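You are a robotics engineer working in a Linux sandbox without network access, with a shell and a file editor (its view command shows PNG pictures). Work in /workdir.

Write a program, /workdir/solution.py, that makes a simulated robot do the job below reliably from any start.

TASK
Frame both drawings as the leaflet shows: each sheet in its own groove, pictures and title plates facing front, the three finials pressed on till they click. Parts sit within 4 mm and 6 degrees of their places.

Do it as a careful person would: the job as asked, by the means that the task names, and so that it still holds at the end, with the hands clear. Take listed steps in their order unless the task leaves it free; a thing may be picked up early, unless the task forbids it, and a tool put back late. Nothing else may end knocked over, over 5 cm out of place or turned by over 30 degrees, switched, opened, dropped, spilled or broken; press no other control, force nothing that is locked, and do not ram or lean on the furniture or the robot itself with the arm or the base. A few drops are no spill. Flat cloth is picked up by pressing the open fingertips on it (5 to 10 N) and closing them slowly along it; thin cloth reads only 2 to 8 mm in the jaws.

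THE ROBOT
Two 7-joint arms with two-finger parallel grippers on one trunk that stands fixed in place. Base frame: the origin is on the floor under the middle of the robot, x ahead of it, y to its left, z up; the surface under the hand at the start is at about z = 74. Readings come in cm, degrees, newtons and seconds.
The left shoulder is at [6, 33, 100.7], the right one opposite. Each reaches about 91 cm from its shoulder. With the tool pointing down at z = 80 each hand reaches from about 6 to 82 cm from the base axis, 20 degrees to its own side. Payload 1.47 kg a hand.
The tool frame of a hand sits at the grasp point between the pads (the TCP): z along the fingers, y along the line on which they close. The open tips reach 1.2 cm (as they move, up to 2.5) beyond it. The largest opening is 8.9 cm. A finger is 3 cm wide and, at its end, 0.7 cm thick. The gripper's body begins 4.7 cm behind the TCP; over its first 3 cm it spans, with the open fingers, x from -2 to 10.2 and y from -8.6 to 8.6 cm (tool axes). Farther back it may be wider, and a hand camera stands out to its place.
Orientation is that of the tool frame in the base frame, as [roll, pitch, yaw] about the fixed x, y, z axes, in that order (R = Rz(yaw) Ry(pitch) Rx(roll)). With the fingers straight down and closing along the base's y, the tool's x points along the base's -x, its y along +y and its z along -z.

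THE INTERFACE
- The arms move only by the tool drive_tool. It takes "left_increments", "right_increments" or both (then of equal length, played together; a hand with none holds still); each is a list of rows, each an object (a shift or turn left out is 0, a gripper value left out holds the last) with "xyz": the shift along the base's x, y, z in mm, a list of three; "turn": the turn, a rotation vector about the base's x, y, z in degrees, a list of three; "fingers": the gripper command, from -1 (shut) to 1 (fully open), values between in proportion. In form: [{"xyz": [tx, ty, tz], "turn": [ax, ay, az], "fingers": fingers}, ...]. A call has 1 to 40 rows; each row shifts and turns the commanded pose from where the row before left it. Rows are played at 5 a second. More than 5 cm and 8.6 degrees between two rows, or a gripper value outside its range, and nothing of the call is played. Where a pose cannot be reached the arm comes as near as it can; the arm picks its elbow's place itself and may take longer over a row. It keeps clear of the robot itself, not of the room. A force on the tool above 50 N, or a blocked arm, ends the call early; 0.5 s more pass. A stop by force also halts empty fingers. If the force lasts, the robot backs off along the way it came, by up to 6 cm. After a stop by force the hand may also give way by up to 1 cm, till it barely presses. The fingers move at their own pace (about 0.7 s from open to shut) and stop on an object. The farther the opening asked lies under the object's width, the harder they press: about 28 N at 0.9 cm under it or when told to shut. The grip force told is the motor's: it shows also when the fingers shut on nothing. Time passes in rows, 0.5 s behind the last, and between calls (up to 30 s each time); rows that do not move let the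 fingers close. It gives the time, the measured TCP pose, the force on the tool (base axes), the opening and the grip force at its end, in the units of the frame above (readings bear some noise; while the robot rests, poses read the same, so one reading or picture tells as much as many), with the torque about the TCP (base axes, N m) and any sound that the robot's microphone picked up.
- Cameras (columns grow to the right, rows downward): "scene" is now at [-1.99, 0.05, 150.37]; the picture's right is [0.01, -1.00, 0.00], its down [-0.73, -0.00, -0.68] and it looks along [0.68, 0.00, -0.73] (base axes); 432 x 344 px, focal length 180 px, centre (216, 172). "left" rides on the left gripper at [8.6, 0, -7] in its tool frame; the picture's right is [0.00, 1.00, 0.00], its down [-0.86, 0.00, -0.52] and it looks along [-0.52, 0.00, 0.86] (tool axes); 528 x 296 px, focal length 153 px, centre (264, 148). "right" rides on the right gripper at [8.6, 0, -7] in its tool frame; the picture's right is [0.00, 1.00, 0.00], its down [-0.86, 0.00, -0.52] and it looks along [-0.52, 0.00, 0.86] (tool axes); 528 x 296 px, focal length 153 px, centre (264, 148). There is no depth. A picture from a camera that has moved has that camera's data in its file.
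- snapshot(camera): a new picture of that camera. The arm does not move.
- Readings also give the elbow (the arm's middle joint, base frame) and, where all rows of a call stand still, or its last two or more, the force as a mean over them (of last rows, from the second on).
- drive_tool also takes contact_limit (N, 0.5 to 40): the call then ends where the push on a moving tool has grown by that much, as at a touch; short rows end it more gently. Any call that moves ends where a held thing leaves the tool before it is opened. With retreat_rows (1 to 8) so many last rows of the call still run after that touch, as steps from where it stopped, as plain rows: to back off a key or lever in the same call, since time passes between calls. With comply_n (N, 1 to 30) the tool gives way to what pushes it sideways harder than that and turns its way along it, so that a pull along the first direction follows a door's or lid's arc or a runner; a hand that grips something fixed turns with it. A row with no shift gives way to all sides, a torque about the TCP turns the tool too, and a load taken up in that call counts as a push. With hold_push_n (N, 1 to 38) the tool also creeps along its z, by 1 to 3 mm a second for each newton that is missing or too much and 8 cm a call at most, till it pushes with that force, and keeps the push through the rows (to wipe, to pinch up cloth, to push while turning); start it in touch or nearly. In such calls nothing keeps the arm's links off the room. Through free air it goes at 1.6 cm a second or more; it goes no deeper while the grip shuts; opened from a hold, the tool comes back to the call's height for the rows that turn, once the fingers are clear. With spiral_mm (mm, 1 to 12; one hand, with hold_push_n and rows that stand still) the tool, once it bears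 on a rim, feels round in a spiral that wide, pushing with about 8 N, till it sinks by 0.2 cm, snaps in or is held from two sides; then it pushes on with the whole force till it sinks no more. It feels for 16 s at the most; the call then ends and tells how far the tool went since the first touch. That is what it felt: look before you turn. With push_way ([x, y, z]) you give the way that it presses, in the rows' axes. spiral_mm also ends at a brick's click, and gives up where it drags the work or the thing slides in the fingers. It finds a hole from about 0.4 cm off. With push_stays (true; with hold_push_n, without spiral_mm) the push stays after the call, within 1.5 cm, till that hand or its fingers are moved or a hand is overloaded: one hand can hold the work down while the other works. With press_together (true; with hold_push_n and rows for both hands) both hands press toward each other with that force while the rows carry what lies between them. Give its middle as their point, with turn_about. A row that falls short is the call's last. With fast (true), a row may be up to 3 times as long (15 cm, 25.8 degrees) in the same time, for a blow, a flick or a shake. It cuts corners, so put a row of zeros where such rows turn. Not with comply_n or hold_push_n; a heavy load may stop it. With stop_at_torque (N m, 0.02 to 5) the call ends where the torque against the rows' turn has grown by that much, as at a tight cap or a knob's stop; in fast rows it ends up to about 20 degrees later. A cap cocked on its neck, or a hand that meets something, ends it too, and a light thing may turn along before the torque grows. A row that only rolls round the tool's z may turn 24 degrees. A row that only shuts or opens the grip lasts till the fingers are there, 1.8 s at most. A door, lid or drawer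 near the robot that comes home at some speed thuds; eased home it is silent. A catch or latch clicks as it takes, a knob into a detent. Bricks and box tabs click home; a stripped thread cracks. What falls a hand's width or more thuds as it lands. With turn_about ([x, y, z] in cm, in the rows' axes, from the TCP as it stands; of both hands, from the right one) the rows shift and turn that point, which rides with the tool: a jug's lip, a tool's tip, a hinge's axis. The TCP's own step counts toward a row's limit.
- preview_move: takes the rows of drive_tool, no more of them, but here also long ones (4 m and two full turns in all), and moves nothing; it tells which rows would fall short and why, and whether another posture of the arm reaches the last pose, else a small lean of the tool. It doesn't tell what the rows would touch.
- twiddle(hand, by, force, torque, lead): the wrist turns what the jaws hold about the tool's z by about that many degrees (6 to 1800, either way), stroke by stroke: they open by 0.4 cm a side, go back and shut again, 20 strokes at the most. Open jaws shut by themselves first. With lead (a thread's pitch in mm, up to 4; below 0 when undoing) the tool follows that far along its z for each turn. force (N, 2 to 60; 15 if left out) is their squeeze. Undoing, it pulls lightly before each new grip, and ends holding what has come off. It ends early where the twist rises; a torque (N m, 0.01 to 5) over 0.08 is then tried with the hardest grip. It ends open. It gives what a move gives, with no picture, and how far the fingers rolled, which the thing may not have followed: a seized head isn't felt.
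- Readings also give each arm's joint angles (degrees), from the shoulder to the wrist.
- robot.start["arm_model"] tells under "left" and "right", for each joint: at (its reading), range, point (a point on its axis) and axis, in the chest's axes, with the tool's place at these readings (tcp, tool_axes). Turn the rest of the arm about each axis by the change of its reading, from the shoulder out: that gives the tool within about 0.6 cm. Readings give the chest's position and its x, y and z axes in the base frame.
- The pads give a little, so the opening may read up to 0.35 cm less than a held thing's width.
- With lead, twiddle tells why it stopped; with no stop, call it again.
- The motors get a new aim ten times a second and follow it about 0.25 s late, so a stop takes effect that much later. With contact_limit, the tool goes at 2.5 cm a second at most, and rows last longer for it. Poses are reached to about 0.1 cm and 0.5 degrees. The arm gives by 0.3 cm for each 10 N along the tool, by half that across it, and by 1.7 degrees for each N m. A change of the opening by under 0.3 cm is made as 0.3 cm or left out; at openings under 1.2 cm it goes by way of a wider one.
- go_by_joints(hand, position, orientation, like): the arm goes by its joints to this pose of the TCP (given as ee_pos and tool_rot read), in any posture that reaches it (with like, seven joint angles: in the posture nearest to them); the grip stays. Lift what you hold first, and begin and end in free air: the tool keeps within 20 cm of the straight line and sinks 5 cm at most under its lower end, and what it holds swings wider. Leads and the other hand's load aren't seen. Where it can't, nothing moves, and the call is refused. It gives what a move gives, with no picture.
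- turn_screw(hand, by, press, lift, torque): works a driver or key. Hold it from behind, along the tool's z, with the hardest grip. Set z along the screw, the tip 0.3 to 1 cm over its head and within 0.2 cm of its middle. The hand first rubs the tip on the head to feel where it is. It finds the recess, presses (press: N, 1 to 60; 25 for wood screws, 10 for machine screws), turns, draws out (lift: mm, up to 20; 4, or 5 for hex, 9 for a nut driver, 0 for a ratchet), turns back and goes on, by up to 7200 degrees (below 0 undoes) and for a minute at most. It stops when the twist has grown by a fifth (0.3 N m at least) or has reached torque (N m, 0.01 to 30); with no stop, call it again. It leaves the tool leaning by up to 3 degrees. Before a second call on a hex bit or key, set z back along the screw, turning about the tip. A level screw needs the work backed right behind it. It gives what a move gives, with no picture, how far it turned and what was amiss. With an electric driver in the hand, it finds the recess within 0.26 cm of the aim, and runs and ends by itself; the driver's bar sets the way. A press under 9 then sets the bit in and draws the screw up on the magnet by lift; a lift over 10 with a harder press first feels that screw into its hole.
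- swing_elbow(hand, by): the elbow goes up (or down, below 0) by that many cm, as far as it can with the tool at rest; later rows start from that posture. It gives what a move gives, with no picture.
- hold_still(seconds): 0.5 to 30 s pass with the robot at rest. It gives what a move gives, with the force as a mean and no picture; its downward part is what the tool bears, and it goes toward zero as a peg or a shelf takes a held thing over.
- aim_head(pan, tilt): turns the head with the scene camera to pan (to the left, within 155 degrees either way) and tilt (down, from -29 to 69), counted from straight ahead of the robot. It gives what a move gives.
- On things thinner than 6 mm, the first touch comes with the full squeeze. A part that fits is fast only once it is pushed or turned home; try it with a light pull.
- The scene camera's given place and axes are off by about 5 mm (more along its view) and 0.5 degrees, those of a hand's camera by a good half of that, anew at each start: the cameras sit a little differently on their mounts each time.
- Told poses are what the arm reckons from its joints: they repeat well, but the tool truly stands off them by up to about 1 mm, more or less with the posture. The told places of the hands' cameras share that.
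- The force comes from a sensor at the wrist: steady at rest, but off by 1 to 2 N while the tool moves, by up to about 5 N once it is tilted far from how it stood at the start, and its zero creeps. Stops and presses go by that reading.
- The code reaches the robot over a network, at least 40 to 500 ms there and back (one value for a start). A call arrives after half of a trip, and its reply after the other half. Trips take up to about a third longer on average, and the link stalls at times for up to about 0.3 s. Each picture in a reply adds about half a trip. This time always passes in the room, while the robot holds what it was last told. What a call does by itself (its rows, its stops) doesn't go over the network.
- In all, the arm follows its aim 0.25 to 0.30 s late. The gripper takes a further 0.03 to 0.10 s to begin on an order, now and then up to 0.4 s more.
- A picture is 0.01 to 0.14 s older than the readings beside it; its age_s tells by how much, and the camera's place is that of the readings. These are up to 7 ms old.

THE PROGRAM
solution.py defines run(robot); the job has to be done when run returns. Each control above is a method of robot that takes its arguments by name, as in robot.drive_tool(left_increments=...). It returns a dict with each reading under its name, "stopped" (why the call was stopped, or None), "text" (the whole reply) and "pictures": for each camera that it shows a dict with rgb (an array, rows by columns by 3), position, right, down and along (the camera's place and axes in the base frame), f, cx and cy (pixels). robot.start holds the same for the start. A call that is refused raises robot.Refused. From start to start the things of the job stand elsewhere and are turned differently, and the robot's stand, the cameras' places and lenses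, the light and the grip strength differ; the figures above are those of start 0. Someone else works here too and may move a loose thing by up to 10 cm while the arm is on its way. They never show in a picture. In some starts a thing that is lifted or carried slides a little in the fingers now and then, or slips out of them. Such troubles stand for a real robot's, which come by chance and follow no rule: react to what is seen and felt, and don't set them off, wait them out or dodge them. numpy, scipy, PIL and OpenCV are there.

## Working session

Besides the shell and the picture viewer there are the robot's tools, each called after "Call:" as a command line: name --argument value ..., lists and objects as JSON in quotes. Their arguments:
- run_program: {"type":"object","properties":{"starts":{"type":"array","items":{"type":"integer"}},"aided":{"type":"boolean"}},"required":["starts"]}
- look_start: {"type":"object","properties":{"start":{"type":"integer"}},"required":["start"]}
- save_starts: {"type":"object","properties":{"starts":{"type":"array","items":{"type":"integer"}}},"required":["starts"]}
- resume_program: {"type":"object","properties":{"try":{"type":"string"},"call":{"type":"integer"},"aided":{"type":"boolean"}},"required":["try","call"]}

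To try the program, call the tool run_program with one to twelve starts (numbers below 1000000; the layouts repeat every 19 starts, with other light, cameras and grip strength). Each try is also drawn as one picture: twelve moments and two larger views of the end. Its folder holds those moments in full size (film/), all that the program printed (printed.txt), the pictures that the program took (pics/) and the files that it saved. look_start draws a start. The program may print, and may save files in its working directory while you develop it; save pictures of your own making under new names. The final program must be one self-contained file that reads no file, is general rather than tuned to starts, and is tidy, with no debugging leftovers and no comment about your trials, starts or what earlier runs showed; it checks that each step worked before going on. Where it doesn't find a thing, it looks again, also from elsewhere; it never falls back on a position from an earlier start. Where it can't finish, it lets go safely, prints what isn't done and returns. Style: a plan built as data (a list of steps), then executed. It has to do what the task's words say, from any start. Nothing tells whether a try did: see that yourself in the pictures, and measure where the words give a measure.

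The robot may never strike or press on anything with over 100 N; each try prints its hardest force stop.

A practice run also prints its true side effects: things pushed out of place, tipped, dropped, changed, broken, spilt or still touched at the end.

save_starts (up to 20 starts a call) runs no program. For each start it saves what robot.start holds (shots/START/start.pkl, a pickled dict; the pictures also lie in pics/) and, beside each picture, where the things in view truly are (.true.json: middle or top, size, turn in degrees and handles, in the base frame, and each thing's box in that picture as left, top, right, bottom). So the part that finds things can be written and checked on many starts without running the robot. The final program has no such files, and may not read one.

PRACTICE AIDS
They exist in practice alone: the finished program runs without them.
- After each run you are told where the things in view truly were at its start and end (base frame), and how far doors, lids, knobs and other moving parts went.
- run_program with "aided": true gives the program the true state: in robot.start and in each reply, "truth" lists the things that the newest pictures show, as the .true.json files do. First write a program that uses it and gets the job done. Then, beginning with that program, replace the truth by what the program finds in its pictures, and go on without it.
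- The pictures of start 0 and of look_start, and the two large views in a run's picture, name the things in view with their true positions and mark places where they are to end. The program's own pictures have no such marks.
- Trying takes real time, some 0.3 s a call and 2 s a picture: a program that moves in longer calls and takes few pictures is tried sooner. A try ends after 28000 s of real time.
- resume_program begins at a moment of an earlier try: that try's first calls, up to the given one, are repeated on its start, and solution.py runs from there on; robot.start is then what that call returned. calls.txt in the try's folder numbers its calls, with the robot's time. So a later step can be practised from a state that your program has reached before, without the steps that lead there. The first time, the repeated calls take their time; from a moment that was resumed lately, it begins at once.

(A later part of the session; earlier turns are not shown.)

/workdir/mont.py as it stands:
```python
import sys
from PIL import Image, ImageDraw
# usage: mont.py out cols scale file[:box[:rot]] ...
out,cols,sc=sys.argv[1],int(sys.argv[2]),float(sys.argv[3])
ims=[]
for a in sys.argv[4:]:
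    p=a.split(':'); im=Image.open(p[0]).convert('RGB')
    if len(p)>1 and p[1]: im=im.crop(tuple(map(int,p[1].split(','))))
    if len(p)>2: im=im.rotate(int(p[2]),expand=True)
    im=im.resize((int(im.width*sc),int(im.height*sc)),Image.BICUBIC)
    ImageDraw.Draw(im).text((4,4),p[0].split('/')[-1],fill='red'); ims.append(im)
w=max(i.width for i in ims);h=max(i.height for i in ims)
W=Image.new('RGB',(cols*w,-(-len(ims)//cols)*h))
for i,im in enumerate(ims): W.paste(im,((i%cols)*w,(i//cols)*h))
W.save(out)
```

Call:
run_program --starts '[0,1,2,3,4,5,6,7,8,9]' --aided true

```text
start 0: the program ran to its end; ended at 45 s after 23 calls; force stops 0; side effects: none; picture: runs/013_start0/film.png
truly, at the start (base frame, cm): frame plinth middle [64.2, 3.3, 75.2], turned -112.0 degrees; end post middle [69.0, 29.0, 82.9], turned -90.0 degrees; middle post middle [69.0, 23.2, 82.9], turned -90.0 degrees; end post middle [66.8, -41.7, 82.6], turned -72.0 degrees; glazing pane middle [65.5, 39.0, 81.1], turned -90.0 degrees; window mount middle [60.8, 39.0, 81.2], turned -90.0 degrees; pot study middle [56.5, 39.0, 81.1], turned -90.0 degrees; backing board middle [70.0, 39.0, 81.1], turned -90.0 degrees; gold title plate middle [56.5, 29.0, 76.4], turned -90.0 degrees; glazing pane middle [65.5, -33.0, 81.1], turned -90.0 degrees; window mount middle [60.8, -33.0, 81.2], turned -90.0 degrees; leaf study middle [56.5, -33.0, 81.1], turned -90.0 degrees; backing board middle [70.0, -33.0, 81.1], turned -90.0 degrees; silver title plate middle [56.5, -23.0, 76.4], turned -90.0 degrees; top rail middle [67.0, -17.1, 77.2], turned 0.0 degrees; finial middle [62.0, 29.0, 77.3], turned -90.0 degrees
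truly, at the end (base frame, cm): frame plinth middle [64.2, 3.3, 75.2], turned -112.0 degrees; end post middle [69.0, 29.0, 82.9], turned -90.0 degrees; middle post middle [69.0, 23.2, 82.9], turned -90.0 degrees; end post middle [66.8, -41.7, 82.6], turned -72.0 degrees; glazing pane middle [65.5, 39.0, 81.1], turned -90.0 degrees; window mount middle [60.8, 39.0, 81.2], turned -90.0 degrees; pot study middle [56.5, 39.0, 81.1], turned -90.0 degrees; backing board middle [70.0, 39.0, 81.1], turned -90.0 degrees; gold title plate middle [56.5, 29.0, 76.4], turned -90.0 degrees; glazing pane middle [65.5, -33.0, 81.1], turned -90.0 degrees; window mount middle [60.8, -33.0, 81.2], turned -90.0 degrees; leaf study middle [56.5, -33.0, 81.1], turned -90.0 degrees; backing board middle [70.0, -33.0, 81.1], turned -90.0 degrees; silver title plate middle [56.5, -23.0, 76.4], turned -90.0 degrees; top rail middle [67.0, -17.1, 77.2], turned 0.0 degrees; finial middle [62.0, 29.0, 77.3], turned -90.0 degrees
start [ 30.32  64.79 109.45] [ 37.24 -12.03 107.96] [-12.4 -18.4 -33.3 111.2 -10.   84.5 136.7] [  61.3  -21.7  -22.2  118.2   -8.1   82.1 -138.4]

start 1: the program ran to its end; ended at 43 s after 23 calls; force stops 0; side effects: none; picture: runs/013_start1/film.png
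truly, at the start (base frame, cm): frame plinth middle [64.6, -6.8, 75.2], turned -65.0 degrees; end post middle [64.0, 19.0, 82.9], turned -90.0 degrees; middle post middle [64.0, 13.2, 82.9], turned -90.0 degrees; end post middle [64.0, -33.0, 82.9], turned 90.0 degrees; glazing pane middle [60.5, 29.0, 81.1], turned -90.0 degrees; window mount middle [55.8, 29.0, 81.2], turned -90.0 degrees; pot study middle [51.5, 29.0, 81.1], turned -90.0 degrees; backing board middle [65.0, 29.0, 81.1], turned -90.0 degrees; gold title plate middle [51.5, 19.0, 76.4], turned -90.0 degrees; glazing pane middle [60.5, -43.0, 81.1], turned -90.0 degrees; window mount middle [55.8, -43.0, 81.2], turned -90.0 degrees; leaf study middle [51.5, -43.0, 81.1], turned -90.0 degrees; backing board middle [65.0, -43.0, 81.1], turned -90.0 degrees; silver title plate middle [51.5, -33.0, 76.4], turned -90.0 degrees; top rail middle [62.0, -27.1, 77.2], turned 0.0 degrees; finial middle [57.0, 19.0, 77.3], turned -90.0 degrees
truly, at the end (base frame, cm): frame plinth middle [64.6, -6.8, 75.2], turned -65.0 degrees; end post middle [64.0, 19.0, 82.9], turned -90.0 degrees; middle post middle [64.0, 13.2, 82.9], turned -90.0 degrees; end post middle [64.0, -33.0, 82.9], turned 90.0 degrees; glazing pane middle [60.5, 29.0, 81.1], turned -90.0 degrees; window mount middle [55.8, 29.0, 81.2], turned -90.0 degrees; pot study middle [51.5, 29.0, 81.1], turned -90.0 degrees; backing board middle [65.0, 29.0, 81.1], turned -90.0 degrees; gold title plate middle [51.5, 19.0, 76.4], turned -90.0 degrees; glazing pane middle [60.5, -43.0, 81.1], turned -90.0 degrees; window mount middle [55.8, -43.0, 81.2], turned -90.0 degrees; leaf study middle [51.5, -43.0, 81.1], turned -90.0 degrees; backing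 board middle [65.0, -43.0, 81.1], turned -90.0 degrees; silver title plate middle [51.5, -33.0, 76.4], turned -90.0 degrees; top rail middle [62.0, -27.1, 77.2], turned 0.0 degrees; finial middle [57.0, 19.0, 77.3], turned -90.0 degrees
start [46.26 21.95 98.97] [ 42.31 -18.72 107.98] [  81.   -22.1  -58.3  123.9  -20.    69.4 -147.9] [  82.2  -28.3  -47.1  115.1  -20.4   85.3 -139.5]

start 2: the program ran to its end; ended at 41 s after 23 calls; force stops 0; side effects: none; picture: runs/013_start2/film.png
truly, at the start (base frame, cm): frame plinth middle [57.7, -1.2, 75.2], turned -174.0 degrees; end post middle [64.0, 29.0, 82.9], turned -90.0 degrees; middle post middle [64.0, 23.2, 82.9], turned -90.0 degrees; end post middle [64.0, -23.0, 82.9], turned 90.0 degrees; glazing pane middle [60.5, 39.0, 81.1], turned -90.0 degrees; window mount middle [55.8, 39.0, 81.2], turned -90.0 degrees; pot study middle [51.5, 39.0, 81.1], turned -90.0 degrees; backing board middle [65.0, 39.0, 81.1], turned -90.0 degrees; gold title plate middle [51.5, 29.0, 76.4], turned -90.0 degrees; glazing pane middle [60.5, -33.0, 81.1], turned -90.0 degrees; window mount middle [55.8, -33.0, 81.2], turned -90.0 degrees; leaf study middle [51.5, -33.0, 81.1], turned -90.0 degrees; backing board middle [65.0, -33.0, 81.1], turned -90.0 degrees; silver title plate middle [51.5, -23.0, 76.4], turned -90.0 degrees; top rail middle [62.0, -17.1, 77.2], turned 0.0 degrees; finial middle [57.0, 29.0, 77.3], turned -90.0 degrees
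truly, at the end (base frame, cm): frame plinth middle [57.7, -1.2, 75.2], turned -174.0 degrees; end post middle [64.0, 29.0, 82.9], turned -90.0 degrees; middle post middle [64.0, 23.2, 82.9], turned -90.0 degrees; end post middle [64.0, -23.0, 82.9], turned 90.0 degrees; glazing pane middle [60.5, 39.0, 81.1], turned -90.0 degrees; window mount middle [55.8, 39.0, 81.2], turned -90.0 degrees; pot study middle [51.5, 39.0, 81.1], turned -90.0 degrees; backing board middle [65.0, 39.0, 81.1], turned -90.0 degrees; gold title plate middle [51.5, 29.0, 76.4], turned -90.0 degrees; glazing pane middle [60.5, -33.0, 81.1], turned -90.0 degrees; window mount middle [55.8, -33.0, 81.2], turned -90.0 degrees; leaf study middle [51.5, -33.0, 81.1], turned -90.0 degrees; backing board middle [65.0, -33.0, 81.1], turned -90.0 degrees; silver title plate middle [51.5, -23.0, 76.4], turned -90.0 degrees; top rail middle [62.0, -17.1, 77.2], turned 0.0 degrees; finial middle [57.0, 29.0, 77.3], turned -90.0 degrees
start [ 30.57  64.58 108.39] [ 44.41 -13.02 102.77] [-59.6 -15.5   6.5 113.7   1.7  81.4 126.5] [  54.5   -9.8  -25.   116.4   -4.3   72.5 -148.9]

start 3: the program ran to its end; ended at 42 s after 23 calls; force stops 0; side effects: none; picture: runs/013_start3/film.png
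truly, at the start (base frame, cm): frame plinth middle [63.2, 10.7, 75.2], turned 164.0 degrees; end post middle [68.3, 35.9, 82.9], turned -91.0 degrees; middle post middle [68.2, 30.1, 82.9], turned -91.0 degrees; end post middle [72.7, -30.2, 76.9], turned 133.0 degrees; glazing pane middle [65.0, 46.0, 81.1], turned -91.0 degrees; window mount middle [60.4, 46.1, 81.2], turned -91.0 degrees; pot study middle [56.0, 46.2, 81.1], turned -91.0 degrees; backing board middle [69.5, 45.9, 81.1], turned -91.0 degrees; gold title plate middle [55.8, 36.2, 76.4], turned -91.0 degrees; glazing pane middle [65.5, -28.0, 81.1], turned -90.0 degrees; window mount middle [60.8, -28.0, 81.2], turned -90.0 degrees; leaf study middle [56.5, -28.0, 81.1], turned -90.0 degrees; backing board middle [69.7, -28.0, 81.1], turned -90.0 degrees; silver title plate middle [56.5, -18.0, 76.4], turned -90.0 degrees; top rail middle [67.0, -12.1, 77.2], turned 0.0 degrees; finial middle [61.3, 36.1, 77.3], turned -91.0 degrees
truly, at the end (base frame, cm): frame plinth middle [63.2, 10.7, 75.2], turned 164.0 degrees; end post middle [68.3, 35.9, 82.9], turned -91.0 degrees; middle post middle [68.2, 30.1, 82.9], turned -91.0 degrees; end post middle [72.7, -30.2, 76.9], turned 133.0 degrees; glazing pane middle [65.0, 46.0, 81.1], turned -91.0 degrees; window mount middle [60.4, 46.1, 81.2], turned -91.0 degrees; pot study middle [56.0, 46.2, 81.1], turned -91.0 degrees; backing board middle [69.5, 45.9, 81.1], turned -91.0 degrees; gold title plate middle [55.8, 36.2, 76.4], turned -91.0 degrees; glazing pane middle [65.5, -28.0, 81.1], turned -90.0 degrees; window mount middle [60.8, -28.0, 81.2], turned -90.0 degrees; leaf study middle [56.5, -28.0, 81.1], turned -90.0 degrees; backing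 board middle [69.7, -28.0, 81.1], turned -90.0 degrees; silver title plate middle [56.5, -18.0, 76.4], turned -90.0 degrees; top rail middle [67.0, -12.1, 77.2], turned 0.0 degrees; finial middle [61.3, 36.1, 77.3], turned -91.0 degrees
start [ 38.11  26.28 107.09] [ 46.1   -3.74 102.37] [  67.2  -41.   -38.3  125.8  -23.9   88.7 -142.9] [  24.1    3.6   12.4  103.5   -0.8   73.  -143.3]

start 4: the program ran to its end; ended at 45 s after 23 calls; force stops 0; side effects: none; picture: runs/013_start4/film.png
truly, at the start (base frame, cm): frame plinth middle [63.1, 2.8, 75.2], turned -90.0 degrees; end post middle [73.2, 57.2, 75.8], turned -98.0 degrees; middle post middle [69.0, 23.2, 82.9], turned -90.0 degrees; end post middle [68.7, -23.3, 82.9], turned 89.0 degrees; glazing pane middle [65.5, 39.0, 81.1], turned -90.0 degrees; window mount middle [60.8, 39.0, 81.2], turned -90.0 degrees; pot study middle [56.5, 39.0, 81.1], turned -90.0 degrees; backing board middle [70.0, 39.0, 81.1], turned -90.0 degrees; gold title plate middle [56.5, 29.0, 76.4], turned -90.0 degrees; glazing pane middle [65.1, -33.3, 81.1], turned -91.0 degrees; window mount middle [60.4, -33.3, 81.2], turned -91.0 degrees; leaf study middle [56.1, -33.2, 81.1], turned -91.0 degrees; backing board middle [69.6, -33.4, 81.1], turned -91.0 degrees; silver title plate middle [56.2, -23.2, 76.4], turned -91.0 degrees; top rail middle [66.7, -17.4, 77.2], turned -1.0 degrees; finial middle [62.0, 29.0, 77.3], turned -90.0 degrees
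truly, at the end (base frame, cm): frame plinth middle [63.1, 2.8, 75.2], turned -90.0 degrees; end post middle [73.2, 57.2, 75.8], turned -98.0 degrees; middle post middle [69.0, 23.2, 82.9], turned -90.0 degrees; end post middle [68.7, -23.3, 82.9], turned 89.0 degrees; glazing pane middle [65.5, 39.0, 81.1], turned -90.0 degrees; window mount middle [60.8, 39.0, 81.2], turned -90.0 degrees; pot study middle [56.5, 39.0, 81.1], turned -90.0 degrees; backing board middle [70.0, 39.0, 81.1], turned -90.0 degrees; gold title plate middle [56.5, 29.0, 76.4], turned -90.0 degrees; glazing pane middle [65.1, -33.3, 81.1], turned -91.0 degrees; window mount middle [60.4, -33.3, 81.2], turned -91.0 degrees; leaf study middle [56.1, -33.2, 81.1], turned -91.0 degrees; backing board middle [69.6, -33.4, 81.1], turned -91.0 degrees; silver title plate middle [56.2, -23.2, 76.4], turned -91.0 degrees; top rail middle [66.7, -17.4, 77.2], turned -1.0 degrees; finial middle [62.0, 29.0, 77.3], turned -90.0 degrees
start [46.65 33.05 98.58] [ 48.97  -9.21 107.48] [-68.3 -27.8  59.1 126.2  25.   70.7 158.8] [  15.5    2.6   13.9   96.3   -0.7   81.2 -150.6]

start 5: the program ran to its end; ended at 47 s after 23 calls; force stops 0; side effects: none; picture: runs/013_start5/film.png
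truly, at the start (base frame, cm): frame plinth middle [57.9, 0.1, 75.2], turned 167.0 degrees; end post middle [64.0, 24.0, 82.9], turned -90.0 degrees; middle post middle [64.0, 18.2, 82.9], turned -90.0 degrees; end post middle [62.8, -28.6, 82.9], turned 94.0 degrees; glazing pane middle [60.5, 34.0, 81.1], turned -90.0 degrees; window mount middle [55.8, 34.0, 81.2], turned -90.0 degrees; pot study middle [51.5, 34.0, 81.1], turned -90.0 degrees; backing board middle [65.0, 34.0, 81.1], turned -90.0 degrees; gold title plate middle [51.5, 24.0, 76.4], turned -90.0 degrees; glazing pane middle [60.1, -38.8, 81.1], turned -86.0 degrees; window mount middle [55.5, -39.2, 81.2], turned -86.0 degrees; leaf study middle [51.2, -39.5, 81.1], turned -86.0 degrees; backing board middle [64.6, -38.5, 81.1], turned -86.0 degrees; silver title plate middle [50.4, -29.6, 76.4], turned -86.0 degrees; top rail middle [60.4, -22.9, 77.2], turned 4.0 degrees; finial middle [57.0, 24.0, 77.3], turned -90.0 degrees
truly, at the end (base frame, cm): frame plinth middle [57.9, 0.1, 75.2], turned 167.0 degrees; end post middle [64.0, 24.0, 82.9], turned -90.0 degrees; middle post middle [64.0, 18.2, 82.9], turned -90.0 degrees; end post middle [62.8, -28.6, 82.9], turned 94.0 degrees; glazing pane middle [60.5, 34.0, 81.1], turned -90.0 degrees; window mount middle [55.8, 34.0, 81.2], turned -90.0 degrees; pot study middle [51.5, 34.0, 81.1], turned -90.0 degrees; backing board middle [65.0, 34.0, 81.1], turned -90.0 degrees; gold title plate middle [51.5, 24.0, 76.4], turned -90.0 degrees; glazing pane middle [60.1, -38.8, 81.1], turned -86.0 degrees; window mount middle [55.5, -39.2, 81.2], turned -86.0 degrees; leaf study middle [51.2, -39.5, 81.1], turned -86.0 degrees; backing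 board middle [64.6, -38.5, 81.1], turned -86.0 degrees; silver title plate middle [50.4, -29.6, 76.4], turned -86.0 degrees; top rail middle [60.4, -22.9, 77.2], turned 4.0 degrees; finial middle [57.0, 24.0, 77.3], turned -90.0 degrees
start [ 32.17  63.28 105.52] [ 36.48 -14.29 109.24] [-57.2 -15.5   7.1 118.4   1.9  77.  129.2] [  58.7  -25.2  -20.9  118.8   -8.8   85.  -139.6]

start 6: the program ran to its end; ended at 45 s after 23 calls; force stops 0; side effects: none; picture: runs/013_start6/film.png
truly, at the start (base frame, cm): frame plinth middle [65.2, 1.5, 75.2], turned -150.0 degrees; end post middle [69.0, 29.0, 82.9], turned -90.0 degrees; middle post middle [69.0, 23.2, 82.9], turned -90.0 degrees; end post middle [69.0, -23.0, 82.9], turned 90.0 degrees; glazing pane middle [65.5, 39.0, 81.1], turned -90.0 degrees; window mount middle [60.8, 39.0, 81.2], turned -90.0 degrees; pot study middle [56.5, 39.0, 81.1], turned -90.0 degrees; backing board middle [70.0, 39.0, 81.1], turned -90.0 degrees; gold title plate middle [56.5, 29.0, 76.4], turned -90.0 degrees; glazing pane middle [65.5, -33.0, 81.1], turned -90.0 degrees; window mount middle [60.8, -33.0, 81.2], turned -90.0 degrees; leaf study middle [56.5, -33.0, 81.1], turned -90.0 degrees; backing board middle [70.0, -33.0, 81.1], turned -90.0 degrees; silver title plate middle [56.5, -23.0, 76.4], turned -90.0 degrees; top rail middle [67.0, -17.1, 77.2], turned 0.0 degrees; finial middle [60.1, 28.1, 76.7], turned 89.0 degrees
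truly, at the end (base frame, cm): frame plinth middle [65.2, 1.5, 75.2], turned -150.0 degrees; end post middle [69.0, 29.0, 82.9], turned -90.0 degrees; middle post middle [69.0, 23.2, 82.9], turned -90.0 degrees; end post middle [69.0, -23.0, 82.9], turned 90.0 degrees; glazing pane middle [65.5, 39.0, 81.1], turned -90.0 degrees; window mount middle [60.8, 39.0, 81.2], turned -90.0 degrees; pot study middle [56.5, 39.0, 81.1], turned -90.0 degrees; backing board middle [70.0, 39.0, 81.1], turned -90.0 degrees; gold title plate middle [56.5, 29.0, 76.4], turned -90.0 degrees; glazing pane middle [65.5, -33.0, 81.1], turned -90.0 degrees; window mount middle [60.8, -33.0, 81.2], turned -90.0 degrees; leaf study middle [56.5, -33.0, 81.1], turned -90.0 degrees; backing board middle [70.0, -33.0, 81.1], turned -90.0 degrees; silver title plate middle [56.5, -23.0, 76.4], turned -90.0 degrees; top rail middle [67.0, -17.1, 77.2], turned 0.0 degrees; finial middle [60.1, 28.1, 76.7], turned 89.0 degrees
start [55.45 34.49 99.86] [ 45.48  -8.68 103.72] [ 103.5  -35.9  -86.9  105.2  -36.6   79.5 -154.9] [  26.2   -3.1    5.3  108.8    0.3   74.3 -148.6]

start 7: the program ran to its end; ended at 49 s after 23 calls; force stops 0; side effects: none; picture: runs/013_start7/film.png
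truly, at the start (base frame, cm): frame plinth middle [57.2, -3.0, 75.2], turned -26.0 degrees; end post middle [64.0, 24.0, 82.9], turned -90.0 degrees; middle post middle [64.0, 18.2, 82.9], turned -90.0 degrees; end post middle [63.3, -31.7, 82.9], turned 87.0 degrees; glazing pane middle [60.5, 34.0, 81.1], turned -90.0 degrees; window mount middle [55.8, 34.0, 81.2], turned -90.0 degrees; pot study middle [51.5, 34.0, 81.1], turned -90.0 degrees; backing board middle [65.0, 34.0, 81.1], turned -90.0 degrees; gold title plate middle [51.5, 24.0, 76.4], turned -90.0 degrees; glazing pane middle [59.3, -41.5, 81.1], turned -93.0 degrees; window mount middle [54.6, -41.2, 81.2], turned -93.0 degrees; leaf study middle [50.3, -41.0, 81.1], turned -93.0 degrees; backing board middle [63.8, -41.7, 81.1], turned -93.0 degrees; silver title plate middle [50.8, -31.0, 76.4], turned -93.0 degrees; top rail middle [61.6, -25.7, 77.2], turned -3.0 degrees; finial middle [57.0, 24.0, 77.3], turned -90.0 degrees
truly, at the end (base frame, cm): frame plinth middle [57.2, -3.0, 75.2], turned -26.0 degrees; end post middle [64.0, 24.0, 82.9], turned -90.0 degrees; middle post middle [64.0, 18.2, 82.9], turned -90.0 degrees; end post middle [63.3, -31.7, 82.9], turned 87.0 degrees; glazing pane middle [60.5, 34.0, 81.1], turned -90.0 degrees; window mount middle [55.8, 34.0, 81.2], turned -90.0 degrees; pot study middle [51.5, 34.0, 81.1], turned -90.0 degrees; backing board middle [65.0, 34.0, 81.1], turned -90.0 degrees; gold title plate middle [51.5, 24.0, 76.4], turned -90.0 degrees; glazing pane middle [59.3, -41.5, 81.1], turned -93.0 degrees; window mount middle [54.6, -41.2, 81.2], turned -93.0 degrees; leaf study middle [50.3, -41.0, 81.1], turned -93.0 degrees; backing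 board middle [63.8, -41.7, 81.1], turned -93.0 degrees; silver title plate middle [50.8, -31.0, 76.4], turned -93.0 degrees; top rail middle [61.6, -25.7, 77.2], turned -3.0 degrees; finial middle [57.0, 24.0, 77.3], turned -90.0 degrees
start [ 40.88  21.57 107.29] [ 37.29 -11.97 109.22] [  37.2  -22.5  -15.4  120.8   -5.9   81.1 -156.3] [  60.1  -21.2  -21.   115.8   -7.5   84.1 -138.9]

start 8: the program ran to its end; ended at 38 s after 23 calls; force stops 0; side effects: none; picture: runs/013_start8/film.png
truly, at the start (base frame, cm): frame plinth middle [68.9, -17.1, 75.2], turned -3.0 degrees; end post middle [74.0, 19.0, 82.9], turned -90.0 degrees; middle post middle [74.0, 13.2, 82.9], turned -90.0 degrees; end post middle [74.0, -33.0, 82.9], turned 90.0 degrees; glazing pane middle [70.5, 29.0, 81.1], turned -90.0 degrees; window mount middle [65.8, 29.0, 81.2], turned -90.0 degrees; pot study middle [61.5, 29.0, 81.1], turned -90.0 degrees; backing board middle [75.0, 29.0, 81.1], turned -90.0 degrees; gold title plate middle [61.5, 19.0, 76.4], turned -90.0 degrees; glazing pane middle [70.5, -43.0, 81.1], turned -90.0 degrees; window mount middle [65.8, -43.0, 81.2], turned -90.0 degrees; leaf study middle [61.5, -43.0, 81.1], turned -90.0 degrees; backing board middle [75.0, -43.0, 81.1], turned -90.0 degrees; silver title plate middle [61.5, -33.0, 76.4], turned -90.0 degrees; top rail middle [72.0, -27.1, 77.2], turned 0.0 degrees; finial middle [67.0, 19.0, 77.3], turned -90.0 degrees
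truly, at the end (base frame, cm): frame plinth middle [68.9, -17.1, 75.2], turned -3.0 degrees; end post middle [74.0, 19.0, 82.9], turned -90.0 degrees; middle post middle [74.0, 13.2, 82.9], turned -90.0 degrees; end post middle [74.0, -33.0, 82.9], turned 90.0 degrees; glazing pane middle [70.5, 29.0, 81.1], turned -90.0 degrees; window mount middle [65.8, 29.0, 81.2], turned -90.0 degrees; pot study middle [61.5, 29.0, 81.1], turned -90.0 degrees; backing board middle [75.0, 29.0, 81.1], turned -90.0 degrees; gold title plate middle [61.5, 19.0, 76.4], turned -90.0 degrees; glazing pane middle [70.5, -43.0, 81.1], turned -90.0 degrees; window mount middle [65.8, -43.0, 81.2], turned -90.0 degrees; leaf study middle [61.5, -43.0, 81.1], turned -90.0 degrees; backing board middle [75.0, -43.0, 81.1], turned -90.0 degrees; silver title plate middle [61.5, -33.0, 76.4], turned -90.0 degrees; top rail middle [72.0, -27.1, 77.2], turned 0.0 degrees; finial middle [67.0, 19.0, 77.3], turned -90.0 degrees
start [ 36.3   59.05 101.03] [ 34.23 -61.4  109.49] [-37.1 -14.8  -3.2 125.1  -0.9  69.8 140.1] [-42.9 -14.9  -2.  111.4  -0.5  83.5 135.3]

start 9: the program ran to its end; ended at 43 s after 23 calls; force stops 0; side effects: none; picture: runs/013_start9/film.png
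truly, at the start (base frame, cm): frame plinth middle [61.3, 0.5, 75.2], turned -178.0 degrees; end post middle [68.4, 24.0, 82.9], turned -92.0 degrees; middle post middle [68.2, 18.2, 82.9], turned -92.0 degrees; end post middle [61.6, -45.2, 82.5], turned -78.0 degrees; glazing pane middle [65.4, 34.1, 81.1], turned -92.0 degrees; window mount middle [60.7, 34.3, 81.2], turned -92.0 degrees; pot study middle [56.4, 34.5, 81.1], turned -92.0 degrees; backing board middle [69.9, 33.9, 81.1], turned -92.0 degrees; gold title plate middle [56.0, 24.5, 76.4], turned -92.0 degrees; glazing pane middle [65.5, -38.0, 81.1], turned -90.0 degrees; window mount middle [61.0, -37.9, 81.2], turned -90.0 degrees; leaf study middle [56.5, -38.0, 81.1], turned -90.0 degrees; backing board middle [70.0, -38.0, 81.1], turned -90.0 degrees; silver title plate middle [56.5, -28.0, 76.4], turned -90.0 degrees; top rail middle [67.0, -22.1, 77.2], turned 0.0 degrees; finial middle [61.6, 22.3, 76.7], turned -37.0 degrees
truly, at the end (base frame, cm): frame plinth middle [61.3, 0.5, 75.2], turned -178.0 degrees; end post middle [68.4, 24.0, 82.9], turned -92.0 degrees; middle post middle [68.2, 18.2, 82.9], turned -92.0 degrees; end post middle [61.6, -45.2, 82.5], turned -78.0 degrees; glazing pane middle [65.4, 34.1, 81.1], turned -92.0 degrees; window mount middle [60.7, 34.3, 81.2], turned -92.0 degrees; pot study middle [56.4, 34.5, 81.1], turned -92.0 degrees; backing board middle [69.9, 33.9, 81.1], turned -92.0 degrees; gold title plate middle [56.0, 24.5, 76.4], turned -92.0 degrees; glazing pane middle [65.5, -38.0, 81.1], turned -90.0 degrees; window mount middle [61.0, -37.9, 81.2], turned -90.0 degrees; leaf study middle [56.5, -38.0, 81.1], turned -90.0 degrees; backing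 board middle [70.0, -38.0, 81.1], turned -90.0 degrees; silver title plate middle [56.5, -28.0, 76.4], turned -90.0 degrees; top rail middle [67.0, -22.1, 77.2], turned 0.0 degrees; finial middle [61.6, 22.3, 76.7], turned -37.0 degrees
start [47.11 21.64 99.16] [ 37.8  -10.24 106.27] [  81.1  -19.2  -59.1  122.2  -17.5   68.9 -150. ] [  48.9  -17.6  -11.4  118.7   -3.5   78.5 -141.2]
```

Call:
run_program --starts '[10,11,12,13,14,15,16,17,18]' --aided true

```text
start 10: the program ran to its end; ended at 43 s after 23 calls; force stops 0; side effects: none; picture: runs/014_start10/film.png
truly, at the start (base frame, cm): frame plinth middle [66.5, 3.8, 75.2], turned 101.0 degrees; end post middle [68.6, 30.5, 82.9], turned -91.0 degrees; middle post middle [68.6, 24.7, 82.9], turned -91.0 degrees; end post middle [69.0, -23.0, 82.9], turned 90.0 degrees; glazing pane middle [65.3, 40.6, 81.1], turned -91.0 degrees; window mount middle [60.6, 40.7, 81.2], turned -91.0 degrees; pot study middle [56.3, 40.7, 81.1], turned -91.0 degrees; backing board middle [69.8, 40.5, 81.1], turned -91.0 degrees; gold title plate middle [56.1, 30.7, 76.4], turned -91.0 degrees; glazing pane middle [65.5, -33.0, 81.1], turned -90.0 degrees; window mount middle [60.8, -33.0, 81.2], turned -90.0 degrees; leaf study middle [56.5, -33.0, 81.1], turned -90.0 degrees; backing board middle [70.0, -33.0, 81.1], turned -90.0 degrees; silver title plate middle [56.5, -23.0, 76.4], turned -90.0 degrees; top rail middle [67.0, -17.1, 77.2], turned 0.0 degrees; finial middle [63.0, 30.2, 76.7], turned -9.0 degrees
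truly, at the end (base frame, cm): frame plinth middle [66.5, 3.8, 75.2], turned 101.0 degrees; end post middle [68.6, 30.5, 82.9], turned -91.0 degrees; middle post middle [68.6, 24.7, 82.9], turned -91.0 degrees; end post middle [69.0, -23.0, 82.9], turned 90.0 degrees; glazing pane middle [65.3, 40.6, 81.1], turned -91.0 degrees; window mount middle [60.6, 40.7, 81.2], turned -91.0 degrees; pot study middle [56.3, 40.7, 81.1], turned -91.0 degrees; backing board middle [69.8, 40.5, 81.1], turned -91.0 degrees; gold title plate middle [56.1, 30.7, 76.4], turned -91.0 degrees; glazing pane middle [65.5, -33.0, 81.1], turned -90.0 degrees; window mount middle [60.8, -33.0, 81.2], turned -90.0 degrees; leaf study middle [56.5, -33.0, 81.1], turned -90.0 degrees; backing board middle [70.0, -33.0, 81.1], turned -90.0 degrees; silver title plate middle [56.5, -23.0, 76.4], turned -90.0 degrees; top rail middle [67.0, -17.1, 77.2], turned 0.0 degrees; finial middle [63.0, 30.2, 76.7], turned -9.0 degrees
start [ 39.22  24.64 108.99] [45.85 -6.27 99.05] [  83.1  -44.7  -44.6  119.8  -29.8   94.6 -134.5] [  28.4    1.1    5.5  111.8   -0.1   67.1 -146.1]

start 11: the program ran to its end; ended at 45 s after 23 calls; force stops 0; side effects: none; picture: runs/014_start11/film.png
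truly, at the start (base frame, cm): frame plinth middle [65.9, 0.1, 75.2], turned -152.0 degrees; end post middle [68.0, 28.2, 82.9], turned -94.0 degrees; middle post middle [67.6, 22.4, 82.9], turned -94.0 degrees; end post middle [69.0, -23.0, 82.9], turned 90.0 degrees; glazing pane middle [65.1, 38.4, 81.1], turned -94.0 degrees; window mount middle [60.8, 38.7, 81.2], turned -94.0 degrees; pot study middle [56.2, 39.0, 81.1], turned -94.0 degrees; backing board middle [69.6, 38.1, 81.1], turned -94.0 degrees; gold title plate middle [55.5, 29.0, 76.4], turned -94.0 degrees; glazing pane middle [65.5, -33.0, 81.1], turned -90.0 degrees; window mount middle [60.8, -33.0, 81.2], turned -90.0 degrees; leaf study middle [56.5, -33.0, 81.1], turned -90.0 degrees; backing board middle [70.0, -33.0, 81.1], turned -90.0 degrees; silver title plate middle [56.5, -23.0, 76.4], turned -90.0 degrees; top rail middle [67.0, -17.1, 77.2], turned 0.0 degrees; finial middle [61.4, 30.9, 76.7], turned 28.0 degrees
truly, at the end (base frame, cm): frame plinth middle [65.9, 0.1, 75.2], turned -152.0 degrees; end post middle [68.0, 28.2, 82.9], turned -94.0 degrees; middle post middle [67.6, 22.4, 82.9], turned -94.0 degrees; end post middle [69.0, -23.0, 82.9], turned 90.0 degrees; glazing pane middle [65.1, 38.4, 81.1], turned -94.0 degrees; window mount middle [60.8, 38.7, 81.2], turned -94.0 degrees; pot study middle [56.2, 39.0, 81.1], turned -94.0 degrees; backing board middle [69.6, 38.1, 81.1], turned -94.0 degrees; gold title plate middle [55.5, 29.0, 76.4], turned -94.0 degrees; glazing pane middle [65.5, -33.0, 81.1], turned -90.0 degrees; window mount middle [60.8, -33.0, 81.2], turned -90.0 degrees; leaf study middle [56.5, -33.0, 81.1], turned -90.0 degrees; backing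 board middle [70.0, -33.0, 81.1], turned -90.0 degrees; silver title plate middle [56.5, -23.0, 76.4], turned -90.0 degrees; top rail middle [67.0, -17.1, 77.2], turned 0.0 degrees; finial middle [61.4, 30.9, 76.7], turned 28.0 degrees
start [ 40.5   28.92 107.95] [ 45.09 -10.33 101.25] [  80.2  -47.6  -47.4  120.4  -32.8   95.  -139.4] [  30.2   -4.9   -0.1  114.8    0.    70.1 -150. ]

start 12: the program ran to its end; ended at 45 s after 23 calls; force stops 0; side effects: none; picture: runs/014_start12/film.png
truly, at the start (base frame, cm): frame plinth middle [59.9, 6.3, 75.2], turned 3.0 degrees; end post middle [64.0, 24.0, 82.9], turned -90.0 degrees; middle post middle [64.0, 18.2, 82.9], turned -90.0 degrees; end post middle [64.1, -30.1, 82.9], turned 91.0 degrees; glazing pane middle [60.5, 34.0, 81.1], turned -90.0 degrees; window mount middle [55.8, 34.0, 81.2], turned -90.0 degrees; pot study middle [51.5, 34.0, 81.1], turned -90.0 degrees; backing board middle [65.0, 34.0, 81.1], turned -90.0 degrees; gold title plate middle [51.5, 24.0, 76.4], turned -90.0 degrees; glazing pane middle [60.8, -40.2, 81.1], turned -89.0 degrees; window mount middle [56.1, -40.3, 81.2], turned -89.0 degrees; leaf study middle [51.8, -40.3, 81.1], turned -89.0 degrees; backing board middle [65.3, -40.1, 81.1], turned -89.0 degrees; silver title plate middle [51.6, -30.3, 76.4], turned -89.0 degrees; top rail middle [62.0, -24.2, 77.2], turned 1.0 degrees; finial middle [57.0, 24.0, 77.3], turned -90.0 degrees
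truly, at the end (base frame, cm): frame plinth middle [59.9, 6.3, 75.2], turned 3.0 degrees; end post middle [64.0, 24.0, 82.9], turned -90.0 degrees; middle post middle [64.0, 18.2, 82.9], turned -90.0 degrees; end post middle [64.1, -30.1, 82.9], turned 91.0 degrees; glazing pane middle [60.5, 34.0, 81.1], turned -90.0 degrees; window mount middle [55.8, 34.0, 81.2], turned -90.0 degrees; pot study middle [51.5, 34.0, 81.1], turned -90.0 degrees; backing board middle [65.0, 34.0, 81.1], turned -90.0 degrees; gold title plate middle [51.5, 24.0, 76.4], turned -90.0 degrees; glazing pane middle [60.8, -40.2, 81.1], turned -89.0 degrees; window mount middle [56.1, -40.3, 81.2], turned -89.0 degrees; leaf study middle [51.8, -40.3, 81.1], turned -89.0 degrees; backing board middle [65.3, -40.1, 81.1], turned -89.0 degrees; silver title plate middle [51.6, -30.3, 76.4], turned -89.0 degrees; top rail middle [62.0, -24.2, 77.2], turned 1.0 degrees; finial middle [57.0, 24.0, 77.3], turned -90.0 degrees
start [ 49.77  31.07 103.38] [ 43.36 -15.95 103.15] [  74.5  -20.1  -62.8  114.   -18.3   76.2 -162.2] [  83.   -22.1  -50.   119.6  -17.3   75.7 -140.6]

start 13: the program ran to its end; ended at 46 s after 23 calls; force stops 0; side effects: none; picture: runs/014_start13/film.png
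truly, at the start (base frame, cm): frame plinth middle [57.0, 4.3, 75.2], turned -8.0 degrees; end post middle [64.0, 24.0, 82.9], turned -90.0 degrees; middle post middle [64.0, 18.2, 82.9], turned -90.0 degrees; end post middle [64.0, -28.0, 82.9], turned 90.0 degrees; glazing pane middle [60.5, 34.0, 81.1], turned -90.0 degrees; window mount middle [55.8, 34.0, 81.2], turned -90.0 degrees; pot study middle [51.5, 34.0, 81.1], turned -90.0 degrees; backing board middle [65.0, 34.0, 81.1], turned -90.0 degrees; gold title plate middle [51.5, 24.0, 76.4], turned -90.0 degrees; glazing pane middle [60.5, -38.0, 81.1], turned -90.0 degrees; window mount middle [55.8, -38.0, 81.2], turned -90.0 degrees; leaf study middle [51.5, -38.0, 81.1], turned -90.0 degrees; backing board middle [65.0, -38.0, 81.1], turned -90.0 degrees; silver title plate middle [51.5, -28.0, 76.4], turned -90.0 degrees; top rail middle [62.0, -22.1, 77.2], turned 0.0 degrees; finial middle [56.7, 22.6, 76.7], turned 49.0 degrees
truly, at the end (base frame, cm): frame plinth middle [57.0, 4.3, 75.2], turned -8.0 degrees; end post middle [64.0, 24.0, 82.9], turned -90.0 degrees; middle post middle [64.0, 18.2, 82.9], turned -90.0 degrees; end post middle [64.0, -28.0, 82.9], turned 90.0 degrees; glazing pane middle [60.5, 34.0, 81.1], turned -90.0 degrees; window mount middle [55.8, 34.0, 81.2], turned -90.0 degrees; pot study middle [51.5, 34.0, 81.1], turned -90.0 degrees; backing board middle [65.0, 34.0, 81.1], turned -90.0 degrees; gold title plate middle [51.5, 24.0, 76.4], turned -90.0 degrees; glazing pane middle [60.5, -38.0, 81.1], turned -90.0 degrees; window mount middle [55.8, -38.0, 81.2], turned -90.0 degrees; leaf study middle [51.5, -38.0, 81.1], turned -90.0 degrees; backing board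 middle [65.0, -38.0, 81.1], turned -90.0 degrees; silver title plate middle [51.5, -28.0, 76.4], turned -90.0 degrees; top rail middle [62.0, -22.1, 77.2], turned 0.0 degrees; finial middle [56.7, 22.6, 76.7], turned 49.0 degrees
start [ 41.15  21.25 107.6 ] [ 43.68 -15.24 106.5 ] [  37.2  -21.9  -15.2  119.9   -5.6   81.3 -156.1] [  86.1  -21.4  -50.9  113.3  -16.7   81.  -140.1]

start 14: the program ran to its end; ended at 47 s after 23 calls; force stops 0; side effects: none; picture: runs/014_start14/film.png
truly, at the start (base frame, cm): frame plinth middle [59.7, -3.0, 75.2], turned 8.0 degrees; end post middle [63.3, 24.7, 82.9], turned -93.0 degrees; middle post middle [63.0, 18.9, 82.9], turned -93.0 degrees; end post middle [62.7, -28.5, 82.9], turned 94.0 degrees; glazing pane middle [60.4, 34.9, 81.1], turned -93.0 degrees; window mount middle [55.7, 35.2, 81.2], turned -93.0 degrees; pot study middle [51.4, 35.4, 81.1], turned -93.0 degrees; backing board middle [64.9, 34.6, 81.1], turned -93.0 degrees; gold title plate middle [50.8, 25.5, 76.4], turned -93.0 degrees; glazing pane middle [60.0, -38.8, 81.1], turned -86.0 degrees; window mount middle [55.3, -39.1, 81.2], turned -86.0 degrees; leaf study middle [51.0, -39.4, 81.1], turned -86.0 degrees; backing board middle [64.4, -38.4, 81.1], turned -86.0 degrees; silver title plate middle [50.3, -29.4, 76.4], turned -86.0 degrees; top rail middle [60.3, -22.8, 77.2], turned 4.0 degrees; finial middle [58.0, 23.9, 76.7], turned -136.0 degrees
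truly, at the end (base frame, cm): frame plinth middle [59.7, -3.0, 75.2], turned 8.0 degrees; end post middle [63.3, 24.7, 82.9], turned -93.0 degrees; middle post middle [63.0, 18.9, 82.9], turned -93.0 degrees; end post middle [62.7, -28.5, 82.9], turned 94.0 degrees; glazing pane middle [60.4, 34.9, 81.1], turned -93.0 degrees; window mount middle [55.7, 35.2, 81.2], turned -93.0 degrees; pot study middle [51.4, 35.4, 81.1], turned -93.0 degrees; backing board middle [64.9, 34.6, 81.1], turned -93.0 degrees; gold title plate middle [50.8, 25.5, 76.4], turned -93.0 degrees; glazing pane middle [60.0, -38.8, 81.1], turned -86.0 degrees; window mount middle [55.3, -39.1, 81.2], turned -86.0 degrees; leaf study middle [51.0, -39.4, 81.1], turned -86.0 degrees; backing board middle [64.4, -38.4, 81.1], turned -86.0 degrees; silver title plate middle [50.3, -29.4, 76.4], turned -86.0 degrees; top rail middle [60.3, -22.8, 77.2], turned 4.0 degrees; finial middle [58.0, 23.9, 76.7], turned -136.0 degrees
start [ 48.87  29.68 100.59] [ 44.43 -12.92 103.9 ] [  76.9  -23.2  -63.4  119.4  -21.5   72.5 -157.8] [  55.1   -9.8  -25.3  114.6   -4.3   74.3 -148.7]

start 15: the program ran to its end; ended at 48 s after 23 calls; force stops 0; side effects: none; picture: runs/014_start15/film.png
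truly, at the start (base frame, cm): frame plinth middle [57.7, -5.6, 75.2], turned -17.0 degrees; end post middle [63.9, 27.1, 82.9], turned -88.0 degrees; middle post middle [64.2, 21.3, 82.9], turned -88.0 degrees; end post middle [63.2, -29.5, 82.9], turned 93.0 degrees; glazing pane middle [60.1, 37.0, 81.1], turned -88.0 degrees; window mount middle [55.4, 36.8, 81.2], turned -88.0 degrees; pot study middle [51.1, 36.6, 81.1], turned -88.0 degrees; backing board middle [64.6, 37.1, 81.1], turned -88.0 degrees; gold title plate middle [51.5, 26.6, 76.4], turned -88.0 degrees; glazing pane middle [60.2, -39.7, 81.1], turned -87.0 degrees; window mount middle [55.5, -39.9, 81.2], turned -87.0 degrees; leaf study middle [51.2, -40.1, 81.1], turned -87.0 degrees; backing board middle [64.7, -39.4, 81.1], turned -87.0 degrees; silver title plate middle [50.7, -30.1, 76.4], turned -87.0 degrees; top rail middle [60.9, -23.7, 77.2], turned 3.0 degrees; finial middle [58.5, 28.5, 76.7], turned 38.0 degrees
truly, at the end (base frame, cm): frame plinth middle [57.7, -5.6, 75.2], turned -17.0 degrees; end post middle [63.9, 27.1, 82.9], turned -88.0 degrees; middle post middle [64.2, 21.3, 82.9], turned -88.0 degrees; end post middle [63.2, -29.5, 82.9], turned 93.0 degrees; glazing pane middle [60.1, 37.0, 81.1], turned -88.0 degrees; window mount middle [55.4, 36.8, 81.2], turned -88.0 degrees; pot study middle [51.1, 36.6, 81.1], turned -88.0 degrees; backing board middle [64.6, 37.1, 81.1], turned -88.0 degrees; gold title plate middle [51.5, 26.6, 76.4], turned -88.0 degrees; glazing pane middle [60.2, -39.7, 81.1], turned -87.0 degrees; window mount middle [55.5, -39.9, 81.2], turned -87.0 degrees; leaf study middle [51.2, -40.1, 81.1], turned -87.0 degrees; backing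 board middle [64.7, -39.4, 81.1], turned -87.0 degrees; silver title plate middle [50.7, -30.1, 76.4], turned -87.0 degrees; top rail middle [60.9, -23.7, 77.2], turned 3.0 degrees; finial middle [58.5, 28.5, 76.7], turned 38.0 degrees
start [ 41.96  19.57 101.38] [45.31 -9.51 98.89] [  84.3  -32.6  -51.9  126.2  -25.8   76.7 -136.4] [  25.    -3.1    5.8  116.8    0.3   66.3 -149.4]

start 16: the program ran to its end; ended at 42 s after 23 calls; force stops 0; side effects: none; picture: runs/014_start16/film.png
truly, at the start (base frame, cm): frame plinth middle [58.6, -7.4, 75.2], turned -145.0 degrees; end post middle [64.1, 20.7, 82.9], turned -89.0 degrees; middle post middle [64.2, 14.9, 82.9], turned -89.0 degrees; end post middle [64.0, -33.0, 82.9], turned 90.0 degrees; glazing pane middle [60.5, 30.6, 81.1], turned -89.0 degrees; window mount middle [55.8, 30.5, 81.2], turned -89.0 degrees; pot study middle [51.5, 30.5, 81.1], turned -89.0 degrees; backing board middle [65.0, 30.7, 81.1], turned -89.0 degrees; gold title plate middle [51.6, 20.5, 76.4], turned -89.0 degrees; glazing pane middle [60.5, -43.0, 81.1], turned -90.0 degrees; window mount middle [55.8, -43.0, 81.2], turned -90.0 degrees; leaf study middle [51.5, -43.0, 81.1], turned -90.0 degrees; backing board middle [65.0, -43.0, 81.1], turned -90.0 degrees; silver title plate middle [51.5, -33.0, 76.4], turned -90.0 degrees; top rail middle [62.0, -27.1, 77.2], turned 0.0 degrees; finial middle [58.7, 22.8, 76.7], turned 40.0 degrees
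truly, at the end (base frame, cm): frame plinth middle [58.6, -7.4, 75.2], turned -145.0 degrees; end post middle [64.1, 20.7, 82.9], turned -89.0 degrees; middle post middle [64.2, 14.9, 82.9], turned -89.0 degrees; end post middle [64.0, -33.0, 82.9], turned 90.0 degrees; glazing pane middle [60.5, 30.6, 81.1], turned -89.0 degrees; window mount middle [55.8, 30.5, 81.2], turned -89.0 degrees; pot study middle [51.5, 30.5, 81.1], turned -89.0 degrees; backing board middle [65.0, 30.7, 81.1], turned -89.0 degrees; gold title plate middle [51.6, 20.5, 76.4], turned -89.0 degrees; glazing pane middle [60.5, -43.0, 81.1], turned -90.0 degrees; window mount middle [55.8, -43.0, 81.2], turned -90.0 degrees; leaf study middle [51.5, -43.0, 81.1], turned -90.0 degrees; backing board middle [65.0, -43.0, 81.1], turned -90.0 degrees; silver title plate middle [51.5, -33.0, 76.4], turned -90.0 degrees; top rail middle [62.0, -27.1, 77.2], turned 0.0 degrees; finial middle [58.7, 22.8, 76.7], turned 40.0 degrees
start [ 34.48  61.12 102.87] [ 41.5  -20.49 102.89] [-53.7 -15.2   8.  122.4   2.2  72.7 133.4] [  79.5  -32.7  -47.9  125.5  -24.1   78.8 -138.5]

start 17: the program ran to its end; ended at 46 s after 23 calls; force stops 0; side effects: none; picture: runs/014_start17/film.png
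truly, at the start (base frame, cm): frame plinth middle [67.4, -5.2, 75.2], turned 44.0 degrees; end post middle [69.0, 19.0, 82.9], turned -90.0 degrees; middle post middle [69.0, 13.2, 82.9], turned -90.0 degrees; end post middle [68.9, -33.1, 82.9], turned 92.0 degrees; glazing pane middle [65.5, 29.0, 81.1], turned -90.0 degrees; window mount middle [60.8, 29.0, 81.2], turned -90.0 degrees; pot study middle [56.5, 29.0, 81.1], turned -90.0 degrees; backing board middle [70.0, 29.0, 81.1], turned -90.0 degrees; gold title plate middle [56.5, 19.0, 76.4], turned -90.0 degrees; glazing pane middle [65.7, -43.1, 81.1], turned -88.0 degrees; window mount middle [61.0, -43.3, 81.2], turned -88.0 degrees; leaf study middle [56.7, -43.4, 81.1], turned -88.0 degrees; backing board middle [70.2, -43.0, 81.1], turned -88.0 degrees; silver title plate middle [56.4, -33.4, 76.4], turned -88.0 degrees; top rail middle [66.7, -27.2, 77.2], turned 2.0 degrees; finial middle [62.0, 19.0, 77.3], turned -90.0 degrees
truly, at the end (base frame, cm): frame plinth middle [67.4, -5.2, 75.2], turned 44.0 degrees; end post middle [69.0, 19.0, 82.9], turned -90.0 degrees; middle post middle [69.0, 13.2, 82.9], turned -90.0 degrees; end post middle [68.9, -33.1, 82.9], turned 92.0 degrees; glazing pane middle [65.5, 29.0, 81.1], turned -90.0 degrees; window mount middle [60.8, 29.0, 81.2], turned -90.0 degrees; pot study middle [56.5, 29.0, 81.1], turned -90.0 degrees; backing board middle [70.0, 29.0, 81.1], turned -90.0 degrees; gold title plate middle [56.5, 19.0, 76.4], turned -90.0 degrees; glazing pane middle [65.7, -43.1, 81.1], turned -88.0 degrees; window mount middle [61.0, -43.3, 81.2], turned -88.0 degrees; leaf study middle [56.7, -43.4, 81.1], turned -88.0 degrees; backing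 board middle [70.2, -43.0, 81.1], turned -88.0 degrees; silver title plate middle [56.4, -33.4, 76.4], turned -88.0 degrees; top rail middle [66.7, -27.2, 77.2], turned 2.0 degrees; finial middle [62.0, 19.0, 77.3], turned -90.0 degrees
start [ 48.46  22.49 100.32] [ 41.75 -20.03 103.71] [  93.8  -26.3  -68.9  117.9  -25.5   73.6 -145.3] [  81.1  -32.1  -48.4  123.6  -23.9   80.  -138.1]

start 18: the program ran to its end; ended at 43 s after 23 calls; force stops 0; side effects: none; picture: runs/014_start18/film.png
truly, at the start (base frame, cm): frame plinth middle [60.9, 2.2, 75.2], turned -62.0 degrees; end post middle [64.0, 29.0, 82.9], turned -90.0 degrees; middle post middle [55.5, 47.8, 82.6], turned 56.0 degrees; end post middle [63.9, -25.0, 82.9], turned 89.0 degrees; glazing pane middle [60.5, 39.0, 81.1], turned -90.0 degrees; window mount middle [55.8, 39.0, 81.2], turned -90.0 degrees; pot study middle [51.5, 39.0, 81.1], turned -90.0 degrees; backing board middle [65.0, 39.0, 81.1], turned -90.0 degrees; gold title plate middle [51.5, 29.0, 76.4], turned -90.0 degrees; glazing pane middle [60.2, -35.0, 81.1], turned -91.0 degrees; window mount middle [55.6, -34.9, 81.2], turned -91.0 degrees; leaf study middle [51.2, -34.8, 81.1], turned -91.0 degrees; backing board middle [64.7, -35.0, 81.1], turned -91.0 degrees; silver title plate middle [51.4, -24.8, 76.4], turned -91.0 degrees; top rail middle [62.0, -19.1, 77.2], turned -1.0 degrees; finial middle [58.9, 27.7, 76.7], turned 29.0 degrees
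truly, at the end (base frame, cm): frame plinth middle [60.9, 2.2, 75.2], turned -62.0 degrees; end post middle [64.0, 29.0, 82.9], turned -90.0 degrees; middle post middle [55.5, 47.8, 82.6], turned 56.0 degrees; end post middle [63.9, -25.0, 82.9], turned 89.0 degrees; glazing pane middle [60.5, 39.0, 81.1], turned -90.0 degrees; window mount middle [55.8, 39.0, 81.2], turned -90.0 degrees; pot study middle [51.5, 39.0, 81.1], turned -90.0 degrees; backing board middle [65.0, 39.0, 81.1], turned -90.0 degrees; gold title plate middle [51.5, 29.0, 76.4], turned -90.0 degrees; glazing pane middle [60.2, -35.0, 81.1], turned -91.0 degrees; window mount middle [55.6, -34.9, 81.2], turned -91.0 degrees; leaf study middle [51.2, -34.8, 81.1], turned -91.0 degrees; backing board middle [64.7, -35.0, 81.1], turned -91.0 degrees; silver title plate middle [51.4, -24.8, 76.4], turned -91.0 degrees; top rail middle [62.0, -19.1, 77.2], turned -1.0 degrees; finial middle [58.9, 27.7, 76.7], turned 29.0 degrees
start [47.43 30.96 99.72] [ 45.47  -8.66 104.89] [  70.4  -24.8  -58.9  123.3  -22.1   71.5 -158.6] [  27.4   -3.1    4.1  107.     0.2   76.2 -148.5]
```

```bash
cd /workdir; grep -h short runs/01[34]_start*/printed.txt | cut -c1-150; python mont.py tmp/m.png 4 0.95 runs/013_start0/{left0,left1,left2,left3,right0,right1,right2,right3,leftP,rightP}.png runs/013_start0/scene.png:0,30,432,326 runs/013_start8/scene.png:0,30,432,326 runs/013_start3/right{0,2}.png runs/013_start4/left{0,2}.png
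```

```text
(no output)
```

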